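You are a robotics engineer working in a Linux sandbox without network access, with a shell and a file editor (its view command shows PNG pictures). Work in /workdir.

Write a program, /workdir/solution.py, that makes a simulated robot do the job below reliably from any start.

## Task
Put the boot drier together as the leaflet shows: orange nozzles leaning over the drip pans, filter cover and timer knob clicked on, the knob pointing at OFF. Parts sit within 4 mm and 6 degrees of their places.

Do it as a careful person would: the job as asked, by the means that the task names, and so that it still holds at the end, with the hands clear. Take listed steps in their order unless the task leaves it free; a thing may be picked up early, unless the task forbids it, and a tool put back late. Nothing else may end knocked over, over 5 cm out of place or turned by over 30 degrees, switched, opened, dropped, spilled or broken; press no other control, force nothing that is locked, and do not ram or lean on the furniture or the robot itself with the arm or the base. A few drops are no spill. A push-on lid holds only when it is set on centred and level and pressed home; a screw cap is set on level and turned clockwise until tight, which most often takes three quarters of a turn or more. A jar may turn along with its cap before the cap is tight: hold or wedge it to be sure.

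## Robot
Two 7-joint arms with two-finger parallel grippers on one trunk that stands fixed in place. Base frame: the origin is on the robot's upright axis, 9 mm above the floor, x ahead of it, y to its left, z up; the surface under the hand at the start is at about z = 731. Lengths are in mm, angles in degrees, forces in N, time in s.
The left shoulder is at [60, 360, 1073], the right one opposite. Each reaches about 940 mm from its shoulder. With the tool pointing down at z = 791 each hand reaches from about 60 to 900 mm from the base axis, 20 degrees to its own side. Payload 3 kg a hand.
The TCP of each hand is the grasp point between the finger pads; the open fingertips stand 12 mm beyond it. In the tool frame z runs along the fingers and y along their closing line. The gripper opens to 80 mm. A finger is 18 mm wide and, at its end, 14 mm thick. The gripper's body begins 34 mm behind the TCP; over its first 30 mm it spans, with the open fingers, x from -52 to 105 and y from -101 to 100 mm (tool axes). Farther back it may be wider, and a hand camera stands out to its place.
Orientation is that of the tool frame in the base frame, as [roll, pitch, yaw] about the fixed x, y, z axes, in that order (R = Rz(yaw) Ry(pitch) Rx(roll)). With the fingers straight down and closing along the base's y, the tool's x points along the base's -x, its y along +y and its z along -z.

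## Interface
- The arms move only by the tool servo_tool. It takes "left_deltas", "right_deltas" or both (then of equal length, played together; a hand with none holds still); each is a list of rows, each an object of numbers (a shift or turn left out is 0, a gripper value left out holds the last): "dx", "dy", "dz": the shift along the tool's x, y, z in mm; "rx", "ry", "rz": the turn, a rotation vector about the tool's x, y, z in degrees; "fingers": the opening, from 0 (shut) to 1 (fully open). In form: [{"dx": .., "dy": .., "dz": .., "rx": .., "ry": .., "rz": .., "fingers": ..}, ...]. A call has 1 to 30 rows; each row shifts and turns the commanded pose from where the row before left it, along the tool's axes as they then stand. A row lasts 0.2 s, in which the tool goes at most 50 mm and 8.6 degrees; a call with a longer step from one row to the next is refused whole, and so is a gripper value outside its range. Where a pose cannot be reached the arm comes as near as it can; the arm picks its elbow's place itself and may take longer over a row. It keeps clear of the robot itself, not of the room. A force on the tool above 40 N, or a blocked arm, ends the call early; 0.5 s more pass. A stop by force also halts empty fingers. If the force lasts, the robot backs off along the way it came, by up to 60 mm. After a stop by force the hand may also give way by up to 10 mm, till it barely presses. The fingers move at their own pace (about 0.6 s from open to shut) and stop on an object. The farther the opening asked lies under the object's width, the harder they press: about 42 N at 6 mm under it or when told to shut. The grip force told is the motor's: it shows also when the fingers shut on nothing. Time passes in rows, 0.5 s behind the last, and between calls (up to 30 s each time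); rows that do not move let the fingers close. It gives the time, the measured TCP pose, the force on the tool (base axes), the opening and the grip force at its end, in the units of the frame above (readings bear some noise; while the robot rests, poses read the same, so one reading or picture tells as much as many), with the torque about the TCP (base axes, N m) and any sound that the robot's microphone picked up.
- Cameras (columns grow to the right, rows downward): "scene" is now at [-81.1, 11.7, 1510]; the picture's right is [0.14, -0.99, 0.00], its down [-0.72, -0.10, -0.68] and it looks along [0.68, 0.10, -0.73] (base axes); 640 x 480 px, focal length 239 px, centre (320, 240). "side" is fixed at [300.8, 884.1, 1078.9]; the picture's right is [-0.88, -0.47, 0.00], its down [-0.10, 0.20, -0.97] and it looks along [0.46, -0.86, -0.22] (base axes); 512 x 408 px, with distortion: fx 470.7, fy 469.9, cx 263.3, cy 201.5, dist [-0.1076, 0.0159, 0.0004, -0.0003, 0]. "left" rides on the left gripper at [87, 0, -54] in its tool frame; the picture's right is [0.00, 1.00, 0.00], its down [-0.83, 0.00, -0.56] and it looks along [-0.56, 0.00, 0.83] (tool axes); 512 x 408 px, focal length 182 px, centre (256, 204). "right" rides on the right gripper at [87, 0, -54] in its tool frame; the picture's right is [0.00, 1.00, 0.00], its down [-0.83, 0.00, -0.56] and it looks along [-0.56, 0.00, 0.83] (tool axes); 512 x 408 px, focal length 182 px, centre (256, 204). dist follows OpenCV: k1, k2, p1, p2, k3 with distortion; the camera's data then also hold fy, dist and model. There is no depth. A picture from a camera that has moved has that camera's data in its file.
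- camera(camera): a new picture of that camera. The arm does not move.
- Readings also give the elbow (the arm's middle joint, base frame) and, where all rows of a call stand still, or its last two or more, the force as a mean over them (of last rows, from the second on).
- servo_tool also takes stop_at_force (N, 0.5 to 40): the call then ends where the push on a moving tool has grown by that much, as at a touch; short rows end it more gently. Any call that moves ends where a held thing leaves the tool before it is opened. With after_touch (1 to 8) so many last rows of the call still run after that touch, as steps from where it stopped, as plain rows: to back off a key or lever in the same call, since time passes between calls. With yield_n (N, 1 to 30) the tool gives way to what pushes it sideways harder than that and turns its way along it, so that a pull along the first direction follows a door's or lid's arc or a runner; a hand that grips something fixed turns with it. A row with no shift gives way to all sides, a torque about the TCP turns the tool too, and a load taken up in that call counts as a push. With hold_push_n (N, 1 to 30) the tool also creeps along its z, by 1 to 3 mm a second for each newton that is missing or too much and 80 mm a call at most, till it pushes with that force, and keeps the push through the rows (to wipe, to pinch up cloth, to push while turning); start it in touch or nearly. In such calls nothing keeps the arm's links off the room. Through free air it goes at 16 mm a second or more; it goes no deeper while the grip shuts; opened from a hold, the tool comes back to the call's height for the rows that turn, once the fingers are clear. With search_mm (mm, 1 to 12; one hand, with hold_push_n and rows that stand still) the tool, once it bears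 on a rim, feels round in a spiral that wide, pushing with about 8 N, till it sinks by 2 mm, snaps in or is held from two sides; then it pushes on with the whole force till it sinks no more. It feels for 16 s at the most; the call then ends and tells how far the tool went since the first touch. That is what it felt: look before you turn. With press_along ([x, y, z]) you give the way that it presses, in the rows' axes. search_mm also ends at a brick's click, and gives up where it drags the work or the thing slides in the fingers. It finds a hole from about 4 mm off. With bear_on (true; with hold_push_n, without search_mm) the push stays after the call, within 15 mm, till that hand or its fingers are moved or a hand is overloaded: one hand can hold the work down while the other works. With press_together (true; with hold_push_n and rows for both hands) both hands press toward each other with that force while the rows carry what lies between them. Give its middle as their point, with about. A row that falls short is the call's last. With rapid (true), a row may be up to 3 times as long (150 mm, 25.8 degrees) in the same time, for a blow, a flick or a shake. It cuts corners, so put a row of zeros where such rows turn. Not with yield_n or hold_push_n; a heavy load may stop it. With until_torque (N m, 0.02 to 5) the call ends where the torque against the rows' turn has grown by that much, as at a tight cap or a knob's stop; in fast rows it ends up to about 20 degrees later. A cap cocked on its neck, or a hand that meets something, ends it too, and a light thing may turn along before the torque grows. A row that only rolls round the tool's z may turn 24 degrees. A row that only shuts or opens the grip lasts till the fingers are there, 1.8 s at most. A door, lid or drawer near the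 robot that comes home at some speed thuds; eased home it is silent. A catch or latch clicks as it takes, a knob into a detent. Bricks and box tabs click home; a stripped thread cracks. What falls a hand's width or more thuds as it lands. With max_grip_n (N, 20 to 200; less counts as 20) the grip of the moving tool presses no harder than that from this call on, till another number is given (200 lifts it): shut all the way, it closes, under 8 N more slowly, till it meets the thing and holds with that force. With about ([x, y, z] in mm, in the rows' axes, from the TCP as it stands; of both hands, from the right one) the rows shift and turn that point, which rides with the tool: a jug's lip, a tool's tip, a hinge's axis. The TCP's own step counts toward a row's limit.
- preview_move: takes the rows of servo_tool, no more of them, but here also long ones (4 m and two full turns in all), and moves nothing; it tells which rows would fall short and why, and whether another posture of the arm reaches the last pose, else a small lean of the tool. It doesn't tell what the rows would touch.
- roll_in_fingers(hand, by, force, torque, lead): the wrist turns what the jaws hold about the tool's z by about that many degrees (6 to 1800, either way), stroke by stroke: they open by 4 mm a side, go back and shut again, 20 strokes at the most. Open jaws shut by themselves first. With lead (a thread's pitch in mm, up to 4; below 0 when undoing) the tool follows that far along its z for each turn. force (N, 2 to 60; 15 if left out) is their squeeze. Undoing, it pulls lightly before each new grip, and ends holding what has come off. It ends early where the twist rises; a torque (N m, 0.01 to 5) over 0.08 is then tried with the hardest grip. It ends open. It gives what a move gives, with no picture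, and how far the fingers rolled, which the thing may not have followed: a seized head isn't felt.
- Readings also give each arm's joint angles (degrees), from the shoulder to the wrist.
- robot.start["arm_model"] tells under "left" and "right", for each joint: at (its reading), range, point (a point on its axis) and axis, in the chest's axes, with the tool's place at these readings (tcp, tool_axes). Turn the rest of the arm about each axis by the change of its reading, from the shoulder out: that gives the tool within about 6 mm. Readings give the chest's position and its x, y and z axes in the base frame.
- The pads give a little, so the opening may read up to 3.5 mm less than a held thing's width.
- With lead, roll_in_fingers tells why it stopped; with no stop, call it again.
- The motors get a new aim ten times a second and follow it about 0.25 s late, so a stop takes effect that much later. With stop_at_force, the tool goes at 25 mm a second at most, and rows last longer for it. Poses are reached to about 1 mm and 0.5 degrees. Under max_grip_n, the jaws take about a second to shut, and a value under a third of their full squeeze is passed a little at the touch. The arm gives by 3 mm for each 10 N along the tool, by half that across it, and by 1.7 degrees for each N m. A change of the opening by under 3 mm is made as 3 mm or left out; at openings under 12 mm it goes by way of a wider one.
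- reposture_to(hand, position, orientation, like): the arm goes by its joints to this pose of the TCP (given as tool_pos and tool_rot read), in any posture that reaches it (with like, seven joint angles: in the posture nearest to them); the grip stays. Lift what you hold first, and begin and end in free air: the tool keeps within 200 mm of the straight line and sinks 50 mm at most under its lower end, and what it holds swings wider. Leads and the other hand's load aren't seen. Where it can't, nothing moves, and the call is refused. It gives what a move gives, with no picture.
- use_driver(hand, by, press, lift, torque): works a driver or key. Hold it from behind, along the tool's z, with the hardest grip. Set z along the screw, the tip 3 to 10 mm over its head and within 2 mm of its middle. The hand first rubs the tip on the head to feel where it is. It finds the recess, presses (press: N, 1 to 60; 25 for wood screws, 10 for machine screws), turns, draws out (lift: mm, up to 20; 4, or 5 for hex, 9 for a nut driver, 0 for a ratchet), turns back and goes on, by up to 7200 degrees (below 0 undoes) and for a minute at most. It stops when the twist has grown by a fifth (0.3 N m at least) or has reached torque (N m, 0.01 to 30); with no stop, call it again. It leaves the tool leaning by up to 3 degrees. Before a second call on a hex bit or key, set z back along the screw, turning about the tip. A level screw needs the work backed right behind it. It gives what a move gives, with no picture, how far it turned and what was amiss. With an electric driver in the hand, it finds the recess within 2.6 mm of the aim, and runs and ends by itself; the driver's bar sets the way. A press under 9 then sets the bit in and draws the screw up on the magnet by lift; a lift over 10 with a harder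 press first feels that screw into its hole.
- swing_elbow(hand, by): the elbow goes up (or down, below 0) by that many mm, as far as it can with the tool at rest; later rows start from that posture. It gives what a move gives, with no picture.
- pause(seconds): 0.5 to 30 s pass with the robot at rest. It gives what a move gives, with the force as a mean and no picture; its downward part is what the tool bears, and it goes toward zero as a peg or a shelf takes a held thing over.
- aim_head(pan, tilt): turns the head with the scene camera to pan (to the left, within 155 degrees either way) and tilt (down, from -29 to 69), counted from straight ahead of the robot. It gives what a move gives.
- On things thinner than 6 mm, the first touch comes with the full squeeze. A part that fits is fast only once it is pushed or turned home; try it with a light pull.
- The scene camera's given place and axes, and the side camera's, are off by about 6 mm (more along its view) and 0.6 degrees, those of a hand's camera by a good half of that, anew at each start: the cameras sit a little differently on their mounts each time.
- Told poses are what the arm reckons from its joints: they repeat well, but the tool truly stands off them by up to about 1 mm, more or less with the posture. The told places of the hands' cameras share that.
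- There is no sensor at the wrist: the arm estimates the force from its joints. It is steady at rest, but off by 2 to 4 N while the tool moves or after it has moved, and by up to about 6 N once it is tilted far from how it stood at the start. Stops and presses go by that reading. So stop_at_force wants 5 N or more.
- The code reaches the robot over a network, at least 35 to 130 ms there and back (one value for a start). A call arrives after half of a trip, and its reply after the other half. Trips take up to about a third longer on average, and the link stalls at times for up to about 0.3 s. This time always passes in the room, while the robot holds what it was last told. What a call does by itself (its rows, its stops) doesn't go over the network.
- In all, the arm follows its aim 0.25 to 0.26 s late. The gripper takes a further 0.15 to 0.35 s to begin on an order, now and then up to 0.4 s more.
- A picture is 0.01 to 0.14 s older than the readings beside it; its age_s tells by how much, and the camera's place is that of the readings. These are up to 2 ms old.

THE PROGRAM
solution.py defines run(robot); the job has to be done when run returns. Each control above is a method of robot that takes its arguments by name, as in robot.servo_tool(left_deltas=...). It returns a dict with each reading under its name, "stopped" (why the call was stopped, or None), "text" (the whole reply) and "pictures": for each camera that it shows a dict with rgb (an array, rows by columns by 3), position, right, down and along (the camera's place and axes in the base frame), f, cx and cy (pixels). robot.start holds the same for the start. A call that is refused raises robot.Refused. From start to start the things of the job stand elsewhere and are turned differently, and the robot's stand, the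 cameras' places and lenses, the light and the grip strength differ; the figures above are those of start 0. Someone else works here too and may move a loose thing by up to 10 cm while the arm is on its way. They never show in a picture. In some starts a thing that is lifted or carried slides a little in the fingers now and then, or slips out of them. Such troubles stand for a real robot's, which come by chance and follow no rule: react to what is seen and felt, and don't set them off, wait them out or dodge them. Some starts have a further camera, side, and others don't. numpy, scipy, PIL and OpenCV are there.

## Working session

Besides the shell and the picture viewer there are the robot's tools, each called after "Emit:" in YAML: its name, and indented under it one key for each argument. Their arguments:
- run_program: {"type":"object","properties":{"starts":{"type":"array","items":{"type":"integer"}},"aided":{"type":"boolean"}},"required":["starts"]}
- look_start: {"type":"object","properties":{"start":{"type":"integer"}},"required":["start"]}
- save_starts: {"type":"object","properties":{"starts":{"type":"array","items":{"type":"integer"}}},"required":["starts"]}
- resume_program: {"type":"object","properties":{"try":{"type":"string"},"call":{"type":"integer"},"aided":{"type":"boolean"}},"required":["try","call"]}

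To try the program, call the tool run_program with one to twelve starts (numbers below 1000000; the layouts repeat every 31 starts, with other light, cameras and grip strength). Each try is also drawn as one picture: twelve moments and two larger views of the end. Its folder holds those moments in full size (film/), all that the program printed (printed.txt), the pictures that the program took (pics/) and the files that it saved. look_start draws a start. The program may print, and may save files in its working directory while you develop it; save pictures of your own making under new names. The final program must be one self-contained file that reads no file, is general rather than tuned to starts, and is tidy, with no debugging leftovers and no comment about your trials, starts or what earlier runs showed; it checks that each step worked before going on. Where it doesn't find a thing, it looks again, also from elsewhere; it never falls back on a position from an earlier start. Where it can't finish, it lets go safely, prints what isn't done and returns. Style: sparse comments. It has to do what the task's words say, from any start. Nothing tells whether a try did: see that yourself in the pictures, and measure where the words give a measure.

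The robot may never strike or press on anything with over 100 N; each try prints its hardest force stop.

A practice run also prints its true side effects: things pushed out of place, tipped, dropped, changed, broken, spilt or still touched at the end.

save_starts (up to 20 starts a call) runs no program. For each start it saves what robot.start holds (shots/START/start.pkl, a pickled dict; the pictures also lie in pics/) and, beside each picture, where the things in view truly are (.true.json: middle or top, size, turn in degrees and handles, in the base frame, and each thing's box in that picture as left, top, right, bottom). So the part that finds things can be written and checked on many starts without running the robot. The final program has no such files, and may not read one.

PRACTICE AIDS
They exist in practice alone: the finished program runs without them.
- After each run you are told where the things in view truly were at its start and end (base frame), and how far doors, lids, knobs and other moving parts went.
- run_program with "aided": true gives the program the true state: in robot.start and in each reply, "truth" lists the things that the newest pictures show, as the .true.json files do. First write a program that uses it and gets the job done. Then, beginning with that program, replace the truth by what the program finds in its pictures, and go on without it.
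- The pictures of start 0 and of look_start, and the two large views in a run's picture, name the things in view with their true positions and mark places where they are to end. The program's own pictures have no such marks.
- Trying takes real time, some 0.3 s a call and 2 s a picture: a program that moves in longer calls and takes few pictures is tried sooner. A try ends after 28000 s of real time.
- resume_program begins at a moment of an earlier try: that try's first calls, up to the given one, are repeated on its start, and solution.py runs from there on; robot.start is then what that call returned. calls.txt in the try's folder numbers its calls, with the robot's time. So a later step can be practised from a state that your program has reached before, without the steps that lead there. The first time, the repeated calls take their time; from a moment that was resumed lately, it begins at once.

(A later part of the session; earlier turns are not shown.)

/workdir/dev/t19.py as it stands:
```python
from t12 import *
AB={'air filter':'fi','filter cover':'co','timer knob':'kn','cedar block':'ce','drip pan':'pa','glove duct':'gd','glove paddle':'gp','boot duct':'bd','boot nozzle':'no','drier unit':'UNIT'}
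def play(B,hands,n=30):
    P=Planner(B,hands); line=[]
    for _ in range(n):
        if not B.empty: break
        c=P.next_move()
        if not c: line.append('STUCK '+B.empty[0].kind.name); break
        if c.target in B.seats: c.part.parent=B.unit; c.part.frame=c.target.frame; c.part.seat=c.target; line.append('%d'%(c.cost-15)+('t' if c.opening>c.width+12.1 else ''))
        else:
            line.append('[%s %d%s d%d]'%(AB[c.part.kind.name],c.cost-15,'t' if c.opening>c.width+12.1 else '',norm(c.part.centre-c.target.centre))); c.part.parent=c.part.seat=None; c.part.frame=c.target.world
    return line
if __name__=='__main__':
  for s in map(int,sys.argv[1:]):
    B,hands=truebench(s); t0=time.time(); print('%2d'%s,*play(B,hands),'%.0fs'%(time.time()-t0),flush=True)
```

```bash
cd /workdir && cat src/70_job.py
```

```text
# ---------------------------------------------------------------- doing the job

class Trouble(Exception):
    """A step didn't go as expected; the job takes a new look and goes on."""


class Stuck(Exception):
    """The job can't be finished."""


class Job:
    SURVEY = [(580, 400, -20, -20), (600, 110, 0, -20), (840, 190, -165, -20), (800, 400, -90, -10)]

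    def __init__(self, robot):
        self.hands = [Hand(robot, name) for name in HANDS]
        self.hand, self.load = self.hands[0], None
        self.bench = Bench(self.hand.shoulder[2] - 333)
        self.planner = Planner(self.bench, self.hands)

    def work(self):
        bench = self.bench
        for hand in self.hands:
            hand.go(hand.rest)
        bench.survey(self.overview())
        bench.clues.append(bench.unit.centre)
        for _ in range(70):
            try:
                self.find_missing()
                if bench.empty:
                    self.carry_out(self.planner.next_move())
                elif self.inspect():
                    return
            except Trouble as trouble:
                print(trouble)
                self.let_go()
        raise Stuck("too many setbacks")

    def use(self, hand):
        if hand is not self.hand:
            self.travel(self.hand.rest)
            self.hand = hand

    def move(self, *frames, **options):
        """Moves the working hand through free air."""
        for way in (frames, frames[-1:]):
            if not self.feel(*way, **options):
                raise Trouble("the arm was stopped on its way")
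            if self.hand.is_at(frames[-1]):
                return True
        return False

    def feel(self, *frames, **options):
        """Moves the working hand; False if it touched something on the way."""
        free = self.hand.go(*frames, **options)
        self.check_hold()
        return free

    def check_hold(self):
        if self.load and (self.hand.opening < 8 or "left the tool" in (self.hand.reply["stopped"] or "")):
            part, self.load = self.load, None
            self.hand.grip(max(self.hand.opening, 24))
            self.bench.lose(part)
            raise Trouble(f"the {part.kind.name} left the fingers")

    def travel(self, goal, opening=None):
        """Goes up, over everything, and down to the goal."""
        hand, bench, load = self.hand, self.bench, self.load
        if hand.wound_up and not load:
            self.back_off(0, max(bench.height + 330 - hand.frame[2, 3], 0))
            hand.unwind()
        others = [body for body in bench.bodies if body is not load]
        lowest = max(hand.frame[2, 3], goal[2, 3], bench.height + (0 if load else 170))
        for level in np.arange(lowest, max(lowest, bench.height + 330) + 1, 12):
            tools = hand.sweep(*[shift((level - frame[2, 3]) * Z) @ frame for frame in (hand.frame, goal)])
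            gap = clearances(hand, tools, max(hand.opening, opening or 0), others, bench.height, 30.0).min()
            if load:
                points = spread(tools, apply(load.frame, load.shape.edges[::8, 0])).reshape(-1, 3)
                gap = min(gap, distances(points, others, 30).min(), points[:, 2].min() - bench.height)
            if gap >= 20:
                break
        if level > hand.frame[2, 3] + 3:
            self.move(tools[0], step=30)
        if not self.move(*tools[1:], goal, opening=opening):
            hand.failures.append(goal)
            raise Trouble("the arm fell short")

    def overview(self, swivel=0):
        views = []
        for hand in sorted(self.hands, key=lambda hand: hand is not self.hand):
            self.use(hand)
            for x, y, spin, pitch in self.SURVEY:
                self.travel(pointing((x, y * hand.side, hand.shoulder[2] - 20), (spin + swivel) * hand.side, pitch))
                views.append(hand.look())
        return views

    def look_round(self, place, count=4):
        """Pictures of a place on the table from all sides that a hand can reach."""
        bench, place = self.bench, np.r_[place[:2], self.bench.height + 30]
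        self.use(min(self.hands, key=lambda hand: norm(place - hand.shoulder) - 100 * (hand is self.hand)))
        tools = np.array([pointing((0, 0, bench.height + level), spin, pitch) for level in (180, 230, 280)
                          for spin in range(0, 360, 15) for pitch in range(-20, 31, 10)])
        cameras = tools @ CAMERA
        sights = cameras[:, :3, 2] * ((place[2] - cameras[:, 2, 3]) / cameras[:, 2, 2])[:, None]
        tools[:, :3, 3] += place - sights - cameras[:, :3, 3]
        costs = (reach_costs(self.hand, tools) + norm(sights) / 20
                 + ramp(clearances(self.hand, tools, OPEN, bench.bodies, bench.height, 30.0), 15, 30))
        views = []
        while len(views) < count and costs.min() < np.inf:
            best = costs.argmin()
            costs += 40 * np.exp(-(norm(unit(sights) - unit(sights[best])) / 0.5) ** 2)
            self.travel(tools[best], OPEN)
            views.append(self.hand.look())
        return views

    def follow_clues(self):
        bench = self.bench
        for _ in range(4):
            if (bench.missing or bench.unit_lost) and bench.clues:
                place = bench.clues[0][:2]
                bench.review(self.look_round(place), place - 230, place + 230)
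                bench.clues = [clue for clue in bench.clues if norm(clue[:2] - place) > 60]
        bench.clues = []

    def find_missing(self):
        """Looks where the missing things were, then over the whole table, then closely where that shows them."""
        bench = self.bench
        if bench.clues or bench.lacking:
            self.follow_clues()
            for rough in (True, False):
                if bench.missing or bench.unit_lost:
                    found = bench.review(self.overview(0 if rough else 40), *TABLE_SPAN)
                    for part in found if rough else []:
                        bench.lose(part)
                    bench.clues.append(bench.unit.centre)
                    self.follow_clues()
        if bench.lacking:
            raise Stuck(f"can't find the {bench.lacking.name}")

    def observe(self, part, unsure=False):
        """Takes a picture and fits what it shows; True if the part is about where it should be."""
        hand, bench = self.hand, self.bench
        earlier, view = hand.view, hand.look()
        self.check_hold()
        before = part.frame
        shares = bench.update([view], [part] if unsure else [])
        if self.load in shares and (shares[part] < 0.72 or norm((part.frame - before)[:3, 3]) > 1.2):
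            shares[part] = bench.refit_slid(view, part, before, max(shares[part], view.likeness(earlier, part) + 0.1))
        hand.offset = inv(hand.told) @ view.frame
        if shares.get(part, 1) > 0.45:
            read_marks([view], part, bench.bodies)
        for other in bench.loose:
            if other is not part and norm(other.centre - view.camera[:3, 3]) < 400 and view.share_of_table(other) > 0.5:
                bench.lose(other)
        return bench.confirms(part, shares.get(part, 1))

    def carry_out(self, move):
        if not move:
            raise Stuck(f"no way to bring the {self.bench.empty[0].kind.name} to its place")
        self.use(move.hand)
        if isinstance(move, Drag):
            self.drag(move)
        elif move.part is self.bench.unit:
            self.take(move)
            self.slide_unit(move)
        else:
            self.take(move)
            self.lift(move)
            self.set_down(move)

    def drag(self, move):
        hand = self.hand
        self.travel(shift(40 * Z) @ move.tool, 0)
        if not self.feel(shift(-8 * Z) @ move.tool, step=4, stop_at_force=6):
            rows = hand.deltas(hand.path(hand.frame, shift(move.by) @ hand.frame, step=3))
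            hand.send(rows, hold_push_n=6, press_along=hand.downward)
        self.bench.lose(move.part)
        self.back_off(0, 40)

    def take(self, carry):
        hand, part = self.hand, carry.part

        def tool(up=0, back=0):
            return shift(up * Z) @ part.world @ carry.grasp @ shift(-back * Z)

        self.travel(tool(50, carry.slide), carry.opening)
        planned = part.world
        if not self.observe(part):
            self.bench.lose(part)
            raise Trouble(f"the {part.kind.name} isn't where it was")
        away, turned = part.kind.miss(part.world, planned)
        if self.bench.clues or away > 6 or turned > 10:
            raise Trouble(f"things have changed round the {part.kind.name}")
        if self.feel(tool(35, carry.slide), tool(0, carry.slide), tool(), step=10, stop_at_force=8) and hand.is_at(tool()):
            hand.grip(0)
            if -2.5 < hand.opening - carry.width < 2.5:
                return
            hand.grip(carry.opening)
        hand.failures.append(tool())
        self.back_off(carry.slide, 50)
        self.bench.lose(part)
        raise Trouble(f"no proper hold on the {part.kind.name}")

    def back_off(self, back, up):
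        out = self.hand.frame @ shift(-back * Z)
        self.move(out, shift(up * Z) @ out, step=10)

    def slide_unit(self, carry):
        base, start = carry.part, self.hand.frame
        self.feel(shift(carry.target.centre - base.centre) @ start, step=4, stop_at_force=28)
        base.frame = shift((self.hand.frame - start)[:3, 3] * (1, 1, 0)) @ base.frame
        self.hand.grip(carry.opening)
        self.back_off(0, 70)
        if not self.observe(base, True):
            self.bench.lose(base)

    def lift(self, carry):
        self.load = part = carry.part
        part.frame, part.parent, part.seat = carry.held, self.hand, None
        self.back_off(0, 25)
        self.check_load()

    def check_load(self):
        if not self.observe(self.load):
            raise Trouble(f"the {self.load.kind.name} hangs askew")

    def set_down(self, carry):
        hand, bench, part = self.hand, self.bench, self.load
        seating = carry.target in bench.seats
        depth = part.kind.depth if seating else 0

        def tool(up):
            return shift(up * Z) @ bench.aim(carry.target) @ inv(part.frame)

        def height():
            return (hand.frame - tool(0))[2, 3]

        self.travel(tool(depth + 40))
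        self.check_load()
        for search in (3, 5, 8):
            self.feel(tool(depth + 9), step=10, stop_at_force=10)
            self.check_load()
            hand.heard = ""
            self.feel(tool(depth + 4), tool(-3), step=3, stop_at_force=7)
            if not seating or self.push_home(part.kind, height, search):
                break
            self.back_off(0, depth + 9 - min(height(), depth))
        else:
            bench.refused_at(carry.target)
            raise Trouble(f"the {part.kind.name} doesn't go in")
        hand.grip(loose_opening(carry.width))
        self.load, part.parent, part.frame = None, None, bench.aim(carry.target)
        self.back_off(carry.slide, 50)
        if not self.observe(part, seating) or (seating and not bench.settle(part)):
            bench.lose(part)
            raise Trouble(f"the {part.kind.name} doesn't sit as it should")

    def push_home(self, kind, height, search):
        """Feels the held part into its seat and presses it down; True if it got there."""
        hand = self.hand
        if height() > 2.5:
            hand.send([{}] * 3, hold_push_n=9, search_mm=search, press_along=hand.downward)
        for force, slack in ((15, 2), (29, 3.2)):
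            if height() < max(kind.depth - 2, 7) and not hand.clicked and (kind.clicks or height() > slack):
                hand.send([{}] * 8, hold_push_n=force, press_along=hand.downward)
        self.check_hold()
        if kind.clicks and hand.clicked:
            self.bench.clicked.add(kind)
        return hand.clicked if kind.clicks else height() < 3.3 + kind.depth / 7

    def let_go(self):
        """Sets whatever is held down gently in a free place."""
        hand, part = self.hand, self.load
        if not part:
            return
        try:
            for spot in self.planner.spots(part, ())[:1]:
                self.travel(pose(hand.frame[:3, :3], spot + (40 + 2 * part.shape.radius) * Z))
            self.feel(shift((self.bench.height + 12 - hand.frame[2, 3]) * Z) @ hand.frame, step=4, stop_at_force=7)
        except Trouble as trouble:
            print(trouble)
        if self.load:
            self.load = None
            self.bench.lose(part)
            hand.grip(loose_opening(hand.opening))
            self.back_off(30, 20)

    def inspect(self):
        """Looks the whole drier over; parts that don't sit right count as lost."""
        bench = self.bench
        views = self.look_round(bench.unit.centre)
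        shares = bench.update(views, bench.parts)
        for part in bench.parts[:]:
            if not bench.fast(part):
                part.seat = None
                if not (bench.confirms(part, shares.get(part, 1)) and bench.settle(part)):
                    bench.lose(part)
        return not bench.empty


def run(robot):
    job = Job(robot)
    try:
        job.work()
    except (Stuck, Trouble, robot.Refused) as reason:
        print(f"Gave up: {reason}. Not in place:", ", ".join(seat.kind.name for seat in job.bench.empty) or "all parts")
    try:
        job.let_go()
        job.travel(job.hand.rest)
    except (Trouble, robot.Refused) as reason:
        print(f"The hand isn't parked: {reason}")
```

```bash
cd /workdir && cat src/60_plan.py src/65_planner.py
```

```text
# ---------------------------------------------------------------- choosing grasps and ways

ROOMY = 14.0
CARRY_COST, AWKWARD = 15.0, 28.0
MIDDLE = np.array([550, 0, 750])


def shell(xs, ys, zs, spacing):
    """Points on the faces of a box."""
    points = block(*[np.linspace(a, b, int(np.ceil((b - a) / spacing)) + 1) for a, b in (xs, ys, zs)])
    return points[((points == points.min(0)) | (points == points.max(0))).any(1)]


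def finger_points():
    points = shell((-9, 9), (0, 14), (-34, 12), 5)
    up = np.clip((-5 - points[:, 2]) / 15, 0, 1)
    return points * np.c_[1 + 0.17 * up, 1 + 0.86 * up, np.ones(len(up))]


def gripper_points():
    palm = shell((-20, 20), (-102, 102), (-104, -34), 10)
    palm[:, 0] *= 1 + (-34 - palm[:, 2]) / 110
    return np.vstack([palm[palm[:, 2] > -100], shell((-53, -20), (-16, 16), (-80, -42), 9),
                      shell((76, 112), (-14, 14), (-84, -46), 9), np.linspace((30, 0, -85), (80, 0, -66), 7)])


FINGER_POINTS, GRIPPER_POINTS = finger_points(), gripper_points()
GRIPPER_CORNERS = np.array([(-9, 0, 12), (9, 0, 12), (-55, 0, -40), (114, 0, -44)])
WRIST_BALLS = np.array([(0, 0, -z) for z in range(125, 250, 25)] + [(0, y, -130) for y in (-55, 55)])


def clearances(hand, tools, openings, bodies, floor, enough=ROOMY):
    """For each tool pose, the least gap between arm and things. Gaps at the fingers, well known, count double."""
    wrist, forearm, _, _ = hand.posture(tools)
    aside = unit(np.cross(forearm, tools[:, :3, 2]))
    arm = np.stack([wrist - back * forearm + by * aside for back in range(0, 300, 60) for by in (-70, 0, 70)], 1)
    finger = FINGER_POINTS + (np.zeros(len(tools)) + openings)[:, None, None] / 2 * Y
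    gaps = np.full(len(tools), enough)
    for points, radius, scale in [(spread(tools, np.hstack([finger, finger * (1, -1, 1)])), 0, 2),
                                  (spread(tools, GRIPPER_POINTS), 2, 1), (spread(tools, WRIST_BALLS), 50, 1),
                                  (arm, 62, 1)]:
        away = distances(points.reshape(-1, 3), bodies, radius + enough).reshape(points.shape[:2])
        gaps = np.minimum(gaps, scale * (np.minimum(away, points[..., 2] - floor).min(1) - radius))
    return gaps


def ramp(value, bad, good):
    return np.where(value < bad, np.inf, 10 * np.clip((good - value) / (good - bad), 0, 1) ** 2)


def reach_costs(hand, tools):
    """How awkward each tool pose is for the arm; infinite where it can't be had."""
    lean = np.degrees(np.arccos(np.clip(-tools[:, 2, 2], -1, 1)))
    costs, able = np.full(len(tools), np.inf), lean < 66
    tools = tools[able]
    _, forearm, span, roll = hand.posture(tools)
    spare = LONGEST - np.maximum(span, hand.posture(shift(60 * Z) @ tools)[2] - 3)
    wrist_bend = dot(tools[:, :3, 2], np.cross(unit(np.cross(Z, forearm)), forearm))
    costs[able] = (ramp(spare, 4, 35) + ramp(span, 270, 380) + ramp(wrist_bend, 0.25, 0.55) + (lean[able] / 20) ** 2
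                   + ramp(ROLL_HALF - abs(roll - ROLL_MIDDLE), 10, 30) + ramp(hand.side * tools[:, 1, 3], -300, 50) / 2)
    for failed in hand.failures:
        apart = abs(tools - failed)
        costs[able] += 8 * ((norm(apart[:, :2, 3]) < 30) & (apart[:, :3, :3].max((1, 2)) < 0.35))
    return costs


def loose_opening(width, twist=0):
    return np.minimum(width + 12 + abs(twist) / 2, OPEN)


@functools.cache
def fitting_grasps(kind):
    """Which of a kind's grasps keep the gripper, but for its pads, off the part itself."""
    palm = GRIPPER_POINTS[norm(GRIPPER_POINTS) < 80] + 3 * Z

    def gap(grasp, opening):
        finger = FINGER_POINTS + opening / 2 * Y
        points = apply(grasp, np.vstack([finger, finger * (1, -1, 1), palm]))
        return min(solid.outer.distance(points).min() for solid in kind.shape.solids[:3])

    return np.array([gap(grasp, loose_opening(width)) > 1 and gap(grasp, width) > -1.2
                     for grasp, width in zip(kind.grasps, kind.widths)])


class Stop:
    """A pose at which a part may be taken up or set down, with the cost of each hand's each grasp there.
    The gaps to other things are worked out only for the grasps that are asked about."""

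    def __init__(self, hands, place, bodies, floor, twists=(0,)):
        self.hands, self.place, self.bodies, self.floor, kind = hands, place, bodies, floor, place.kind
        self.twists, self.twins = (np.array(a) for a in zip(*itertools.product(twists, kind.twins)))
        ways, grasps = np.indices((len(self.twins), len(kind.grasps))).reshape(2, -1)
        tools = self.tools(ways, grasps)
        sight = unit((tools @ CAMERA)[:, :3, 3] - place.centre)
        lowest = spread(tools, GRIPPER_CORNERS)[..., 2].min(1) - floor
        costs = kind.dislikes[grasps] + ramp(norm(sight[:, :2]), -0.5, 0.6) + abs(self.twists[ways]) * 0.8
        costs[(lowest < 1) | ~fitting_grasps(kind)[grasps] | (abs(self.twists[ways]) > kind.twists[grasps])] = np.inf
        able = np.isfinite(costs)
        self.costs = np.tile(costs, (len(hands), 1))
        self.costs[:, able] += [reach_costs(hand, tools[able]) for hand in hands]
        self.costs = self.costs.reshape(len(hands), len(self.twins), -1)
        self.best = self.costs.min(1).ravel()
        self.checked = ~np.isfinite(self.best)

    def tools(self, ways, grasps):
        tools = self.place.world @ self.twins[ways] @ self.place.kind.grasps[grasps]
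        if self.twists.any():
            tools[:, :3, :3] = Rotation.from_rotvec(np.outer(self.twists[ways], Z), degrees=True).as_matrix() @ tools[:, :3, :3]
        return tools

    def check(self, holds):
        kind, holds = self.place.kind, holds[~self.checked[holds]]
        asked = np.isin(np.arange(len(self.best)), holds).reshape(len(self.hands), 1, -1) & np.isfinite(self.costs)
        for hand, costs, which in zip(self.hands, self.costs, asked):
            ways, grasps = np.nonzero(which)
            if len(ways):
                tools, openings = self.tools(ways, grasps), loose_opening(kind.widths[grasps], self.twists[ways])
                entries = tools.copy()
                entries[:, :3, 3] -= tools[:, :3, 2] * kind.slides[grasps, None]
                gaps = clearances(hand, entries, openings, self.bodies + [self.place], self.floor)
                if kind.slides[grasps].any():
                    gaps = np.minimum(gaps, clearances(hand, tools, openings, self.bodies, self.floor))
                if self.place.parent:
                    gaps = np.minimum(gaps, 2 * clearances(hand, tools, kind.widths[grasps], self.bodies, self.floor))
                costs[which] += ramp(gaps, 2, ROOMY)
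        self.best, self.checked[holds] = self.costs.min(1).ravel(), True

    def least(self):
        while not self.checked[self.best.argmin()]:
            self.check(np.argsort(np.where(self.checked, np.inf, self.best))[:30])
        return self.best.min()


class Carry:
    """One hand takes a part up by one grasp and sets it down at a target."""

    def __init__(self, source, hold, target, cost):
        self.part, self.target, self.cost, kind = source.place, target.place, cost, source.place.kind
        index, grasp = divmod(hold, len(kind.grasps))
        way = source.costs[index, :, grasp].argmin()
        self.hand, self.width, self.slide = source.hands[index], kind.widths[grasp], kind.slides[grasp]
        self.opening = loose_opening(self.width, source.twists[way])
        self.grasp = inv(self.part.world) @ source.tools([way], [grasp])[0]
        self.held = inv(target.twins[target.costs[index, :, grasp].argmin()] @ kind.grasps[grasp])


Drag = collections.namedtuple("Drag", "part hand tool by")


def first_carry(start, between, goals):
    """The first carry of the cheapest chain of carries from the start to a goal, or None."""
    stops = [start] + between + goals
    while True:
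        costs = np.array([stop.best for stop in stops])
        togo = np.r_[np.full(1 + len(between), np.inf), np.zeros(len(goals))]
        for _ in range(4 if between else 1):
            onward = costs + togo[:, None]
            total = costs + onward.min(0) + CARRY_COST
            togo = np.minimum(togo, total.min(1))
        if togo[0] == np.inf:
            return None
        at, chain = 0, []
        while togo[at] > 0:
            hold = total[at].argmin()
            source, at = stops[at], onward[:, hold].argmin()
            chain.append((source, hold, stops[at]))
        unsure = [(one, other) for one, hold, other in chain if not (one.checked[hold] and other.checked[hold])]
        if not unsure:
            return Carry(*chain[0], togo[0])
        for one, other in unsure:
            holds = np.argsort(np.where(one.checked & other.checked, np.inf, one.best + other.best))[:30]
            one.check(holds)
            other.check(holds)


class Planner:
    """Chooses the next move: a part to its seat, or whatever has to be shifted or turned over before that."""

    def __init__(self, bench, hands):
        self.bench, self.hands = bench, hands
        self.weighed_at, self.track, self.buried = None, [], None

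    def stop(self, place, without=(), more=()):
        bodies = [body for body in (*self.bench.bodies, *more) if body is not place and body not in without]
        twisting = place in self.bench.loose and place.upright and not place.kind.flat
        return Stop(self.hands, place, bodies, self.bench.height, (0, -15, 15, -30, 30) if twisting else (0,))

    def spots(self, part, taken):
        """A few free places on the table, handy and near the part."""
        bench = self.bench
        places, inset = bench.ground
        places = np.c_[places, np.full(len(places), bench.height)]
        room = distances(places, [body for body in (*bench.bodies, *taken) if body is not part], 130)
        far = np.array([norm(places[:, :2] - hand.shoulder[:2]) for hand in self.hands])
        merit = (room - norm(places - part.centre) / 15 - np.maximum(far.min(0) - 620, 0) / 3
                 - np.maximum(far.max(0) - 720, 0) / 10 - np.maximum(180 - inset, 0) / 2)
        spots = []
        for i in np.argsort(-merit):
            if room[i] > part.shape.radius + 10 and len(spots) < 3 and all(norm(places[i] - s) > 100 for s in spots):
                spots.append(places[i])
        return spots

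    def carry(self, part, seat, without=(), taken=()):
        """The first carry on a part's way to a seat, or, with no seat, to standing in a free place.
        A part that can't be stood up is turned as far as it can be, and left to tip over by itself."""
        kind, without = part.kind, [part, *without]
        start = self.stop(part, without)
        goals = [self.stop(seat, without)] if seat and (part.upright or part.shape is not KNOB) else []
        least = sum(stop.least() for stop in [start] + goals)
        if least == np.inf:
            return None
        carry = first_carry(start, [], goals)
        if carry and carry.cost < least + 2.5 * CARRY_COST:
            return carry
        places = [shift(spot) @ turn(spin * Z) for spot in self.spots(part, taken) for spin in range(0, 360, 30)]

        def table(*stances):
            return [self.stop(Part(kind, place @ stance), without) for place in places for stance in stances]

        standing, lying = table(kind.stances[0]), [] if part.upright else table(*kind.stances[1:])
        carry = first_carry(start, lying + standing * bool(goals), goals or standing)
        down = -max(part.world @ kind.twins, key=lambda frame: frame[2, 2])[2, :3]
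        for tilt in range(15, int(angle(down, -Z)) - 50, 15):
            stance = kind.resting_on(apply(turn(tilt * unit(np.cross(-Z, down) + 0.1 * X * (down[2] > 0.99))), -Z))
            carry = carry or first_carry(start, lying, table(shift(8 * Z) @ stance))
        return carry

    def drag(self, part, without=()):
        """A way to draw a hemmed-in part into the open, with the fingertips on its top."""
        bench, centre = self.bench, part.centre
        others = [body for body in bench.bodies if body is not part and body not in without]
        points = apply(part.world, part.shape.edges[::3, 0])
        ways = []
        for by in np.vstack([prism(disc(length * part.shape.radius), 0) for length in (1.3, 2.6)]):
            gaps = [distances(points + share * by, others, 40).min() for share in np.linspace(0, 1, 7)]
            if min(gaps) > min(gaps[0], 3) - 1:
                room = gaps[-1] + distances((centre + by + 50 * Z)[None], others, 130)[0] / 2
                ways.append((room - norm(bench.ground[0] - (centre + by)[:2]).min() - norm(centre + by - MIDDLE) / 3, by))
        ways = sorted(ways, key=first, reverse=True)[:16:3]
        depth = part.shape.cast(apply(inv(part.world), centre + 100 * Z), -part.world[2:3, :3])[0][0]
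        tip = shift(centre + (101 - min(depth, 100)) * Z)
        leans = np.vstack([(0, 0, 0)] + [prism(disc(2 * lean)[::2], 0) for lean in (12, 24, 36)])
        tools = np.array([tip @ turn(lean) @ pointing(12 * Z, spin) for lean in leans for spin in range(0, 360, 15)])
        options = []
        for (merit, by), hand in itertools.product(ways, self.hands):
            costs = reach_costs(hand, tools) + reach_costs(hand, shift(by) @ tools) - merit
            for share in (0, 1, 0.5):
                able = costs < np.inf
                if able.any():
                    costs[able] += ramp(clearances(hand, shift(share * by) @ tools[able], 0, others, bench.height), 2, ROOMY)
            if costs.min() < np.inf:
                options.append((costs.min(), Drag(part, hand, tools[costs.argmin()], by)))
        return min(options, key=first, default=(0, None))[1]

    def make_room(self, part, seat, taken, movable, plan):
        """The first carry of a neighbour without which the plan finds a move for a part."""
        away = {other: min(norm(other.centre - end.centre) for end in (part, seat or part))
                for other in movable if other is not part and other not in taken}
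        others = sorted((other for other in away if away[other] < 250), key=lambda other: (bool(other.seat), away[other]))
        if not plan(others):
            return None
        count = next(count for count in range(len(others) + 1) if plan(others[:count + 1]))
        return any_of(self.advance(self.bench.topmost(other), None, (*taken, part)) for other in others[count::-1])

    def advance(self, part, seat=None, taken=()):
        """The part's own first carry, or else that of a loose part that is in its way."""
        carry = self.carry(part, seat, (), taken)
        if carry or sum(body in self.bench.parts for body in taken) > 1:
            return carry
        return self.make_room(part, seat, taken, self.bench.loose, lambda gone: self.carry(part, seat, gone, taken))

    def dig_out(self, part, seat=None):
        """For a part that can't be got at: draws it out, or takes seated parts off again."""
        def plan(gone=()):
            return self.carry(part, seat, gone) or (fallen and self.drag(part, gone))

        self.buried = part
        fallen = (part.kind.flat or not part.upright) and not self.carry(part, None)
        movable = [other for other in self.bench.parts if not (other.seat and other.kind.flat)]
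        return plan() or self.make_room(part, seat, (), movable, plan)

    def shut_in(self, coming):
        """The loose parts that the coming things would touch or make hard to get at."""
        loose, found = self.bench.loose, []
        for part in loose:
            gap = distances(apply(part.world, part.shape.corners), coming, 200).min()
            later = self.stop(part, loose, coming[-1:]).least() if gap < 200 else 0
            if (gap < 15 and len(coming) > 1) or (later > AWKWARD and later > self.stop(part, loose).least() + 10):
                found.append(part)
        return found

    def choose_track(self):
        """The poses through which to slide the unit so that its seats and the parts behind it can be reached."""
        bench, options = self.bench, []
        step = 18 * unit(((350, 0, 0) - bench.unit.centre) * (1, 1, 0))
        track = [Part(BASE, shift(count * step) @ bench.unit.frame) for count in range(10)]
        for count, end in enumerate(track[:-1]):
            seats = [Part(seat.kind, seat.frame, end) for seat in bench.seats]
            gone = bench.parts + [bench.unit]
            stops = [self.stop(seat, gone, [end] + seats[:i]) for i, seat in enumerate(seats) if bench.seats[i] in bench.empty]
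            stops += [self.stop(part, gone, [end] + seats[:3]) for part in bench.loose if (part.centre - bench.unit.centre) @ step < 0]
            trouble = sum(np.clip(stop.least() - AWKWARD, 0, 100) for stop in stops)
            options.append((trouble + 2 * count + 10 * (count > 0), count))
            if trouble < 2:
                break
        count = min(options)[1]
        return track[:count + 2] if count else []

    def shift_unit(self):
        """If the unit has to come nearer: a carry that clears its way, or at last its own."""
        bench = self.bench
        if self.weighed_at is None or norm(bench.unit.centre - self.weighed_at) > 10:
            self.weighed_at, self.track = bench.unit.centre, self.choose_track()
        if not self.track:
            return None
        blockers = self.shut_in(self.track)
        if blockers:
            return any_of(self.advance(part, None, self.track) for part in blockers)
        riders = [part for part in bench.parts if part.seat]
        return first_carry(self.stop(bench.unit), [], [self.stop(self.track[-1], [bench.unit] + riders)])

    def pairings(self):
        """The next step's parts and seats, the most promising pair first."""
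        seats = [seat for seat in self.bench.empty if seat.kind is self.bench.empty[0].kind]
        parts = [part for part in self.bench.loose if part.kind is seats[0].kind]
        if len(parts) == len(seats) == 2:
            stops = {place: self.stop(place, parts) for place in parts + seats}
            costs = [sum(getattr(first_carry(stops[part], [], [stops[seat]]), "cost", 70) for part, seat in zip(order, seats))
                     for order in (parts, parts[::-1])]
            parts = parts[::-1] if costs[1] < costs[0] else parts
        return [(part, seat) for seat in seats for part in parts]

    def next_move(self):
        bench = self.bench
        buried = self.buried and any_of(part for part in bench.loose if part.kind is self.buried.kind
                                        and norm(part.centre - self.buried.centre) < 110)
        if buried and buried.kind is not bench.empty[0].kind:
            move = self.advance(buried) or self.dig_out(buried)
        else:
            move = self.shift_unit()
        if not move:
            pairs = self.pairings()
            move = any_of(plan(*pair) for plan in (self.carry, self.advance, self.dig_out) for pair in pairs)
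        if isinstance(move, Carry) and move.target in bench.seats:
            move = any_of(self.advance(part) for part in self.shut_in([move.target]) if part is not move.part) or move
        if isinstance(move, Carry) and move.part is buried:
            self.buried = None
        return move
```

```bash
cd /workdir && export OMP_NUM_THREADS=1 && cat dev/t12.py | head -40; (cd /workdir && python dev/t19.py $(seq 0 15) > /tmp/t19a.txt 2>&1 & python dev/t19.py $(seq 16 30) > /tmp/t19b.txt 2>&1; wait; cat /tmp/t19a.txt /tmp/t19b.txt)
```

```text
from d import *
import lay
def leaflets():
    out={}
    for s in range(31):
        for t in lay.truth(s):
            if t['name']=='leaflet': out[s]=t
        for d in glob.glob(f'runs/*_start{s}/log.pkl'):
            if '006' in d or '004' in d or '002' in d or s in out: continue
            for n,k,r in pickle.load(open(d,'rb')):
                for t in r.get('truth') or []:
                    if t['name']=='leaflet': out[s]=t
    return out
LF=leaflets()
def truebench(s):
    st=pickle.load(open(f'shots/{s}/start.pkl','rb')); hands=[Hand(types.SimpleNamespace(start=st),h) for h in HANDS]
    T=[tbody(t) for t in lay.truth(s) if t['name'] in SH and t['name']!='leaflet']; B=Bench(T[0].frame[2,3]); B.leaflet=tbody(LF[s]) if s in LF else None
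    B.unit=Part(BASE,[b for b in T if b.shape is UNIT][0].frame); B.seats=[seat for kind in KINDS for seat in sorted((Part(kind,f,B.unit) for f in kind.seats),key=lambda seat:-seat.centre[0])]; B.parts=[Part(k,b.frame) for k in KINDS for b in T if b.shape is k.shape]
    g=block(range(380,1000,20),range(-420,600,20),[0])[:,:2]; B.ground=g,g[:,0]-300
    return B,hands
if __name__=='__main__':
  for s in range(31):
    B,hands=truebench(s); t0=time.time(); line=[]
    for k in KINDS:
        seats=list(k.seats)
        while seats:
            c=[]; loose=[p for p in B.parts if p.kind is k and p.seat is None]; bp=bs=np.inf
            for h in hands:
                cs=[grasp_costs(h,k,B.unit.frame@x,B.bodies,B.height).min(0) for x in seats]
                for p in loose:
                    cp=grasp_costs(h,k,p.frame,[b for b in B.bodies if b is not p],B.height).min(0); bp=min(bp,cp.min())
                    for i,x in enumerate(cs): c.append((min((cp+x).min(),1000+min(cp.min(),500)+min(x.min(),500)),p,i)); bs=min(bs,x.min())
            q,p,i=min(c,key=first); p.seat=p.frame=seats.pop(i); p.parent=B.unit
            line.append('%3d'%q if q<1000 else ' '+('P' if bp==np.inf else '-')+('S' if bs==np.inf else '-'))
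    print('%2d'%s,*line,'%.1f'%(time.time()-t0))
 0 15 3 10 28 13 13 3 11 5 13 8 [bd 32 d278] 16 [no 30 d306] 5 STUCK boot nozzle 15s
 1 10 2 10 9 25 14 7 0 0 1 3 11 4 20t 8s
 2 21 2 22 13 16 12 4 0 4 0 2 7 5 3 7s
 3 11 2 17 8 15 16 37t 14t 0 0 2 2 3 3 8s
 4 10 1 10 18 12 12 0 2 11 0 5 1 5 3 7s
 5 [co 1 d363] [UNIT 10 d36] 15 2 18 10 14 12 0 1 11 2 8 8 8 3 10s
 6 10 9 9 9 23 12 18 [gp 13 d342] 7 6 10 2 2 11 5 6s
 7 10 1 11 12 12 12 [bd 44t d368] 8 15 7 12 22 2 [no 24 d304] 5 [no 25 d344] 5 20s
 8 15 1 9 12 27 13 0 14t 0 2 1 1 [no 57 d452] 3 3 9s
 9 10 6 13 8 13 13 2 0 1 1 1 4 9 47t 20s
10 10 2 9 10 16 13 13 1 0 1 1 1 3 8 9s
11 10 1 10 9 13 14 2 2 0 0 1 1 3 3 7s
12 [co 11 d499] [gd 1 d46] [UNIT 11 d108] 10 2 9 8 18 12 1 1 0 0 19 2 20 3 15s
13 16 3 26 11 14 13 1 9 1 5 1 3 3 4 7s
14 [fi 4 d378] [UNIT 15 d71] 15 2 10 8 28 13 1 30t 1 0 27 4 [no 45 d244] 25 4 8s
15 12 1 11 9 25 12 1 4 2 1 10 1 3 38t 21s
16 10 11 9 8 14 12 2 1 9 1 4 [no 10 d397] 3 5 3 8s
17 17 7 9 8 22 14 0 5 7 16t [bd 26 d282] 1 8 4 3 7s
18 [co 1 d501] [UNIT 10 d107] 14 2 13 8 19 12 0 8 1 1 20 2 [no 35 d171] 16 4 14s
19 [fi 52 d155] 10 14 10 10 14 13 22 [gd 42t d373] 0 0 11 1 3 3 6 7s
20 24 2 9 9 17 24 0 1 2 0 8 1 3 3 6s
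21 10 2 10 9 [bd 0 d226] 22 [no 3 d261] 13 1 13 19 2 1 24 3 3 10s
22 10 2 12 10 14 22 9 1 0 2 1 1 3 3 7s
23 10 2 9 9 13 12 1 4 5 6 23 5 5 4 7s
24 11 5 9 9 12 12 4 0 23t 0 1 1 4 3 9s
25 14 5 [kn 44 d315] 10 10 12 14 3 0 6 0 1 1 3 3 8s
26 10 22 12 8 12 14 0 21 0 8 13 2 3 4 8s
27 31 3 9 11 12 [pa 57 d110] 12 1 1 0 0 1 1 3 4 7s
28 [UNIT 10 d54] 10 2 9 25 12 15 6 2 1 0 2 1 4 3 11s
29 23 1 15 8 13 12 16 21 5 2 18 1 6 3 7s
30 10 2 9 8 12 24 7 10 1 1 1 1 3 3 7s
```

```bash
cd /workdir && cat src/45_kinds.py src/20_shapes.py; cat src/40_arm.py
```

```text
# ---------------------------------------------------------------- the leaflet's steps

Faces = collections.namedtuple("Faces", "spin width middle half dislike slide tip", defaults=(0, 0, 0))


def across(width, depth, low, high, dislike=0, spins=2):
    """The pairs of upright faces of a box, between two heights."""
    sizes = [(depth, width), (width, depth)] * 2
    return [Faces(90 * i, gap, (0, 0, (low + high) / 2), (length / 2, (high - low) / 2), dislike)
            for i, (gap, length) in enumerate(sizes[:spins])]


def ends(width, depth, height):
    """The top and bottom of a box."""
    return [Faces(spin, height, (0, 0, height / 2), (width / 2, depth / 2), 3, tip=90) for spin in (0, 180)]


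def all_faces(width, depth, height):
    return across(width, depth, 0, height) + ends(width, depth, height)


class Kind:
    """A sort of part: its seats and how deep it goes in there, the faces to hold it by, and those it may lie on.
    Twins are the turns that leave it the same, doubts the spins that pictures may mistake for each other."""

    def __init__(self, name, shape, places, depth, faces, sides, spins=2, flips=1, doubts=(0,), clicks=False,
                 base=None, bed=0, pattern=0):
        self.name, self.shape, self.depth, self.doubts, self.clicks, self.base = name, shape, depth, doubts, clicks, base
        self.seats = [shift((*at, DECK + (base.high[2] - depth if base else bed))) for at in places]
        self.twins = np.array([turn(360 / spins * i * Z) @ turn(180 * k * X, shape.centre)
                               for k in range(flips) for i in range(spins)])
        self.stances = [self.resting_on(unit(np.array(down, float))) for down in (-Z, *sides)]
        self.flat, self.pattern = shape.high[2] < 30, pattern
        holds = [hold for pair in faces for hold in self.holds(pair)]
        self.grasps, self.widths, self.slides, self.dislikes, self.twists = map(np.array, zip(*holds))

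    def resting_on(self, down):
        frame = turn(unit(np.cross(down, -Z) + 1e-6 * X) * angle(down, -Z))
        return shift(-apply(frame, self.shape.centre) * (1, 1, 0) - apply(frame, self.shape.corners).min(0) * Z) @ frame

    def holds(self, faces):
        """Grasps of two faces, each with how far askew it may come down and still turn the part straight."""
        for pitch in range(-180, 180, 15) if self.flat else range(-105, 106, 15):
            outward = abs(np.array([np.sin(np.radians(pitch)), np.cos(np.radians(pitch))]))
            border = 1 / max(outward / faces.half)
            grasp = turn(faces.tip * X, faces.middle) @ pointing(faces.middle, faces.spin, pitch)
            for beyond in (5.5, *range(3, -int(min(border + 4, 16)), -3)):
                overlap = faces.half[0] + 6 - (border + beyond) * outward[0]
                yield (grasp @ shift(-(border + beyond) * Z), faces.width, faces.slide,
                       faces.dislike + (beyond + 9) ** 2 / 30, 95 * overlap / faces.width)

    def miss(self, frame, seat):
        """How far a pose is from a seat: in mm at its middle, and in degrees."""
        offset = inv(seat) @ frame
        turned = norm(Rotation.from_matrix((offset @ self.twins)[:, :3, :3]).as_rotvec(degrees=True)).min()
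        if self.shape is CEDAR:
            turned = np.degrees(np.arccos(min(abs(offset[2, 2]), 1)))
        return norm(apply(offset, self.shape.centre) - self.shape.centre), turned


KINDS = [
    Kind("air filter", FILTER, [FILTER_BED], 8, all_faces(50, 30, 22), (X, Y, Z), bed=2, pattern=22),
    Kind("filter cover", COVER, [FILTER_BED], 22, all_faces(64, 44, 28), (X, Y, Z), clicks=True, pattern=38),
    Kind("timer knob", KNOB, [SPINDLE], 10,
         [Faces(spin, 30, (0, 0, 10), (14, 10), abs(spin % 180 - 90) / 25) for spin in range(0, 360, 15)]
         + ends(24, 24, 20), (X, Z), spins=1, clicks=True, pattern=45),
    Kind("cedar block", CEDAR, [CEDAR_CUP], 10, [Faces(0, 26, (0, 0, 13), (12, 13))] + ends(21, 21, 26)[:1], (X,),
         spins=24, flips=2),
    Kind("drip pan", PAN, PAN_BEDS, 5, all_faces(54, 64, 18), (X, Y, Z), doubts=(0, 90), pattern=18),
    Kind("glove duct", GLOVE_DUCT, GLOVE_PORTS, 16, across(30, 26, 29, 55) + ends(30, 26, 55)[:1], (X, Y), flips=2,
         doubts=(0, 45, 90, 135)),
    Kind("glove paddle", PADDLE, GLOVE_PORTS, 16,
         [Faces(0, 16.6, (0, 0, 70), (20, 16)), Faces(90, 48, (0, 0, 66), (8, 12), 1), Faces(90, 30, (0, 0, 17), (13, 5), 6)],
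         ((0, 1, 0.07), (0.96, 0, -0.27), (1, 0, 0.06)), base=GLOVE_DUCT),
    Kind("boot duct", BOOT_DUCT, BOOT_PORTS, 18, across(34, 44, 65, 95) + across(34, 44, 37, 58, 3), (X, Y), flips=2,
         doubts=(0, 45, 90, 135)),
    Kind("boot nozzle", NOZZLE, BOOT_PORTS, 18,
         [Faces(spin, 31, (0, -22, 67), (13, 13)) for spin in (90, 270)]
         + [Faces(spin, 34, (0, 0, 32), (22, 12), 3) for spin in (90, 270)]
         + [Faces(spin, 44, (0, 0, 28), (17, 11), 6, 40) for spin in (0, 180)],
         ((1, 0, 0.04), (-1, 0, 0.04), (0, -0.94, -0.33), (0, 0.73, 0.69)), spins=1, doubts=(0, -20, 20), base=BOOT_DUCT)]
BASE = Kind("drier unit", UNIT, [], 0, [faces._replace(middle=(*port, DECK + 7.5)) for port in GLOVE_PORTS
                                        for faces in across(23.7, 19.7, 0, 15, spins=4)], (), spins=1)


class Part(Body):
    def __init__(self, kind, frame, parent=None):
        super().__init__(kind.shape, frame, parent)
        self.kind, self.seat, self.right_way_up = kind, None, 0

    @property
    def upright(self):
        return (self.world @ self.kind.twins)[:, 2, 2].max() > 0.99


# ---------------------------------------------------------------- the kit and the hand

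TABLE, DARK, GREY, WHITE, ORANGE, BLUE, BROWN, VAGUE, HIDDEN = range(9)
DECK = 52.3
BOOT_PORTS, GLOVE_PORTS = [(-110, 48), (110, 48)], [(-38, 54), (38, 54)]
PAN_BEDS = [(-105, -38), (105, -38)]
FILTER_BED, CEDAR_CUP, SPINDLE = (-30, -42), (0, 8), (40, -46)


def stripes(paint, size, places, height):
    return [Solid(paint, prism(oblong(*size, 0, at), height, height + 0.2), bevel=0) for at in places]


def sleeve(outside, inside, *heights, paint=DARK):
    return Solid(paint, prism(outside, *heights), prism(inside, *heights), crisp=paint != VAGUE)


def horn(radius=2.3):
    rings = [(16.3, 19.9, 39), (17.3, -20, 40), (13.7, -24.7, 87.1), (13.7, -40, 87.1), (14.4, -45.6, 82.2)]
    return np.array([[side * (x - radius + radius * np.cos(up)), y + radius * np.sin(up) * np.cos(around),
                      z + radius * np.sin(up) * np.sin(around)] for x, y, z in rings for side in (-1, 1)
                     for up in np.radians([20, 55, 90]) for around in np.radians(np.arange(0, 360, 30))])


UNIT = Shape(
    [Solid(GREY, np.vstack([prism(oblong(282, 164, 5.5), 0), prism(oblong(283.8, 163.8, 5.5), DECK - 3.3),
                            prism(oblong(277.2, 157.2, 5.5), DECK)])),
     sleeve(oblong(57.6, 37.7, 4, FILTER_BED), oblong(49.3, 29.7, 0, FILTER_BED), DECK, DECK + 10.2),
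     sleeve(disc(33.9, CEDAR_CUP), disc(25, CEDAR_CUP), DECK, DECK + 10.5),
     Solid(VAGUE, prism(disc(6, SPINDLE), DECK, DECK + 10), crisp=False)]
    + [Solid(DARK, prism(oblong(27.7, 37.7, 0, at), DECK, DECK + 17.3)) for at in BOOT_PORTS]
    + [Solid(DARK, prism(oblong(23.7, 19.7, 0, at), DECK, DECK + 15.3)) for at in GLOVE_PORTS]
    + [sleeve(oblong(63, 73, 5, at), oblong(55, 65, 2, at), DECK, DECK + 5, paint=VAGUE) for at in PAN_BEDS])
FILTER = Shape([Solid(WHITE, prism(oblong(50, 30), 0, 22))] + stripes(VAGUE, (5, 28), [(-22.5, 0), (22.5, 0)], 22))
COVER = Shape([sleeve(oblong(64, 44, 4.3), oblong(59, 39), 0, 26), Solid(DARK, prism(oblong(64, 44), 26, 28))]
              + stripes(GREY, (2.25, 32), [(x, 0) for x in range(-24, 25, 6)], 28))
KNOB = Shape([Solid(ORANGE, prism(disc(30), 0, 20), bevel=0.5)])
CEDAR = Shape([Solid(BROWN, prism(disc(26), 0, 26))])
PAN = Shape([Solid(DARK, prism(oblong(54, 64, 5.1), 0, 18))])
GLOVE_DUCT = Shape([Solid(DARK, prism(oblong(30, 26, 4), 0, 55))])
BOOT_DUCT = Shape([Solid(DARK, prism(oblong(34, 44, 4), 0, 95))])
BLADE = [(15.8, 26.8), (25, 47.4), (23.15, 76), (20.5, 84), (15, 89.1), (8, 91.2)]
PADDLE = Shape([Solid(BLUE, prism(oblong(23.7, 20), 0, 16)), Solid(BLUE, prism(oblong(30, 26), 16, 26.8)),
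                Solid(BLUE, np.vstack([block((-x, x), (-8.3, 8.3), [z]) for x, z in BLADE]))])
NOZZLE = Shape([Solid(ORANGE, prism(oblong(27.8, 38), 0, 18)), Solid(ORANGE, prism(oblong(34, 44), 18, 41)),
                Solid(ORANGE, horn())] + stripes(DARK, (18.5, 2.4), [(0, -27.6), (0, -31.9), (0, -36.3)], 89.4))
LEAFLET = Shape([Solid(WHITE, np.vstack([block((-210, 210), (-96, -90), [0]), block((-210, 210), (54, 60), [264])])),
                 Solid(WHITE, block((-210, 210), (-93, 96), (0, 3))),
                 Solid(VAGUE, np.vstack([block((-195, 195), (-90, 92), [3]), block((-195, 195), [58], [260])]),
                       crisp=False)])

FINGER = Shape([Solid(DARK, np.vstack([block((-9.75, 9.75), (1.5, 8.85), [-4.9]),
                                       block((-8.7, 8.7), (1.5, 9.25), [9.75])]), bevel=0)]
               + [Solid(paint, np.vstack(pieces), crisp=False) for paint, *pieces in [
                   (VAGUE, block((-10, 10), (-2, 1.5), (-5.2, 10))),
                   (GREY, block((-8.7, 8.7), (9, 12.5), (-4.8, 9.6))),
                   (GREY, block((-9.5, 9.5), (8.85, 14), [-4.9]), block((-10, 10), (18, 26), [-21])),
                   (VAGUE, block((-10, 10), (12.5, 15.5), (10, -5)), block((-11, 11), [28], [-21])),
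                   (VAGUE, block((-11.5, 11.5), (9, 28), (-36, -21)))]])
PALM = Shape([Solid(VAGUE, block((-21, 21), (-105, 105), (-100, -33)), crisp=False)])
LOOKS = collections.defaultdict(lambda: {DARK: 1}, {
    UNIT: {GREY: 1, DARK: 0.6}, LEAFLET: {GREY: 1, DARK: 0.5}, FILTER: {GREY: 1, DARK: 0.2},
    COVER: {DARK: 1, GREY: 0.8}, KNOB: {ORANGE: 1, BROWN: 0.3}, NOZZLE: {ORANGE: 1, BROWN: 0.3},
    PADDLE: {BLUE: 1}, CEDAR: {BROWN: 1, ORANGE: 0.1}})


# ---------------------------------------------------------------- the arms

DOWN = turn(180 * Y)
CAMERA = shift((87, 0, -54)) @ turn(90 * Z) @ turn(-34.22 * X)
OPEN = 80.0
LONGEST, ROLL_MIDDLE, ROLL_HALF = 719, -45, 164


def pointing(at, spin=0.0, pitch=0.0):
    """A tool pose: straight down with the camera toward the robot, then pitched ahead and spun."""
    return shift(at) @ turn(spin * Z) @ turn(-pitch * Y) @ DOWN


class Hand:
    def __init__(self, robot, name):
        self.robot, self.name, self.side = robot, name, 1 if name == "left" else -1
        self.shoulder = np.add(robot.start["chest position"], (60, 360 * self.side, 0))
        self.reply, self.offset, self.heard = robot.start, pose(), ""
        self.mount, self.view, self.failures = Mount(CAMERA), None, []
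        self.rest = pointing((520, 750 * self.side, self.shoulder[2]))

    def read(self, what):
        return np.array(self.reply[f"{self.name}_{what}"])

    @property
    def told(self):
        return pose(Rotation.from_euler("xyz", self.read("tool_rot"), degrees=True).as_matrix(), self.read("tool_pos"))

    @property
    def frame(self):
        return self.told @ self.offset

    @property
    def opening(self):
        return float(self.read("width"))

    @property
    def downward(self):
        return (-self.frame[2, :3]).tolist()

    @property
    def clicked(self):
        return "snap" in self.heard or "click" in self.heard

    @property
    def wound_up(self):
        joints = self.read("joint angles")
        return (abs(joints[:5:2]) > (115, 115, 95)).any() or joints[3] < 15

    def unwind(self):
        """Goes by the joints to a plain posture high over the table."""
        self.reply = self.robot.reposture_to(hand=self.name, position=[650, 330 * self.side, self.shoulder[2] + 30],
                                             orientation=[180, 0, 180], like=[3, 10, 0, 105, 0, 65, 3])

    def posture(self, frames):
        """For many tool poses, elbow up: the wrists, forearms, spans from the shoulder and last joint's angles."""
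        along = frames[:, :3, 2]
        flange = frames[:, :3, 3] - 207 * along - self.shoulder
        forearm = unit(flange * (1, 1, 0))
        for _ in range(4):
            out = unit(forearm - along * dot(forearm, along)[:, None])
            wrist = flange - 88 * out
            span = norm(wrist)
            bend = np.arccos(np.clip((span ** 2 + 392.8 ** 2 - 326.6 ** 2) / (2 * 392.8 * span), -1, 1))
            slope = np.maximum(np.arcsin(wrist[:, 2] / span) - bend - 0.21, -1.0)[:, None]
            forearm = unit(wrist * (1, 1, 0)) * np.cos(slope) + Z * np.sin(slope)
        roll = self.side * np.degrees(np.arctan2(-dot(out, frames[:, :3, 1]), -dot(out, frames[:, :3, 0])))
        return wrist + self.shoulder, forearm, span, wrap(roll - ROLL_MIDDLE) + ROLL_MIDDLE

    def coordinates(self, frame):
        """Place, lean and spin of a pose, the spin counted as the last joint can follow it."""
        lean = unit(np.cross(-Z, frame[:3, 2])) * angle(-Z, frame[:3, 2])
        rough = heading(frame[:3, 3] - self.shoulder) + self.side * self.posture(frame[None])[3][0]
        return np.r_[frame[:3, 3], lean, rough + wrap(heading(-(turn(-lean) @ frame)[:3, 0]) - rough)]

    def path(self, *frames, step=40.0):
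        """The poses of the rows that lead from the first frame through the others, slowly where they go down."""
        rows = []
        for start, end in zip(frames, frames[1:]):
            a, b = self.coordinates(start), self.coordinates(end)
            by = b - a
            count = int(np.ceil(max(norm(by[:3]) / step, -by[2] / 10, (norm(by[3:6]) + abs(by[6])) / 8, 1)))
            rows += [shift(c[:3]) @ turn(c[3:6]) @ turn(c[6] * Z) @ DOWN for c in np.linspace(a, b, count + 1)[1:]]
        return rows

    def sweep(self, start, end):
        """Poses along a level way, bent so that the arm neither folds up nor overstretches."""
        tools = np.array([start] + self.path(start, end, step=28))
        spans = self.posture(tools)[2]
        wanted = spans.clip(min(spans[0], spans[-1], 560), LONGEST - 8)
        for _ in range(3):
            wrists, _, spans, _ = self.posture(tools)
            tools[:, :2, 3] += unit(wrists - self.shoulder)[:, :2] * (wanted - spans)[:, None]
        return tools

    def deltas(self, poses):
        steps = [inv(a) @ b for a, b in zip([self.frame] + poses, poses)]
        return [dict(zip(("dx", "dy", "dz", "rx", "ry", "rz"), np.r_[s[:3, 3], turn_of(s)].tolist())) for s in steps]

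    def send(self, rows, **options):
        """Plays the rows; False if something stopped them."""
        for start in range(0, len(rows), 30):
            self.reply = self.robot.servo_tool(**{self.name + "_deltas": rows[start:start + 30]}, **options)
            self.heard += str(self.reply.get("heard", ""))
            if self.reply["stopped"]:
                return False
        return True

    def go(self, *frames, step=40.0, opening=None, **options):
        rows = self.deltas(self.path(self.frame, *frames, step=step))
        if opening is not None:
            rows[0]["fingers"] = float(opening) / OPEN
        return self.send(rows, **options)

    def is_at(self, frame):
        offset = inv(frame) @ self.frame
        return norm(offset[:3, 3]) < 4 and norm(turn_of(offset)) < 3

    def grip(self, opening):
        """Opens or shuts the fingers, and waits till they have followed."""
        for _ in range(5):
            self.send([{"fingers": float(opening) / OPEN}])
            if self.opening > opening - 4 and (opening or self.read("grasp_force") > 10):
                break

    def look(self):
        self.reply = self.robot.pause(seconds=0.5)
        picture = self.robot.camera(camera=self.name)["pictures"][self.name]
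        axes = Rotation.from_matrix(np.c_[picture["right"], picture["down"], picture["along"]]).as_matrix()
        self.offset = inv(self.told) @ pose(axes, picture["position"]) @ inv(CAMERA)
        self.view = View(self, picture)
        return self.view
```

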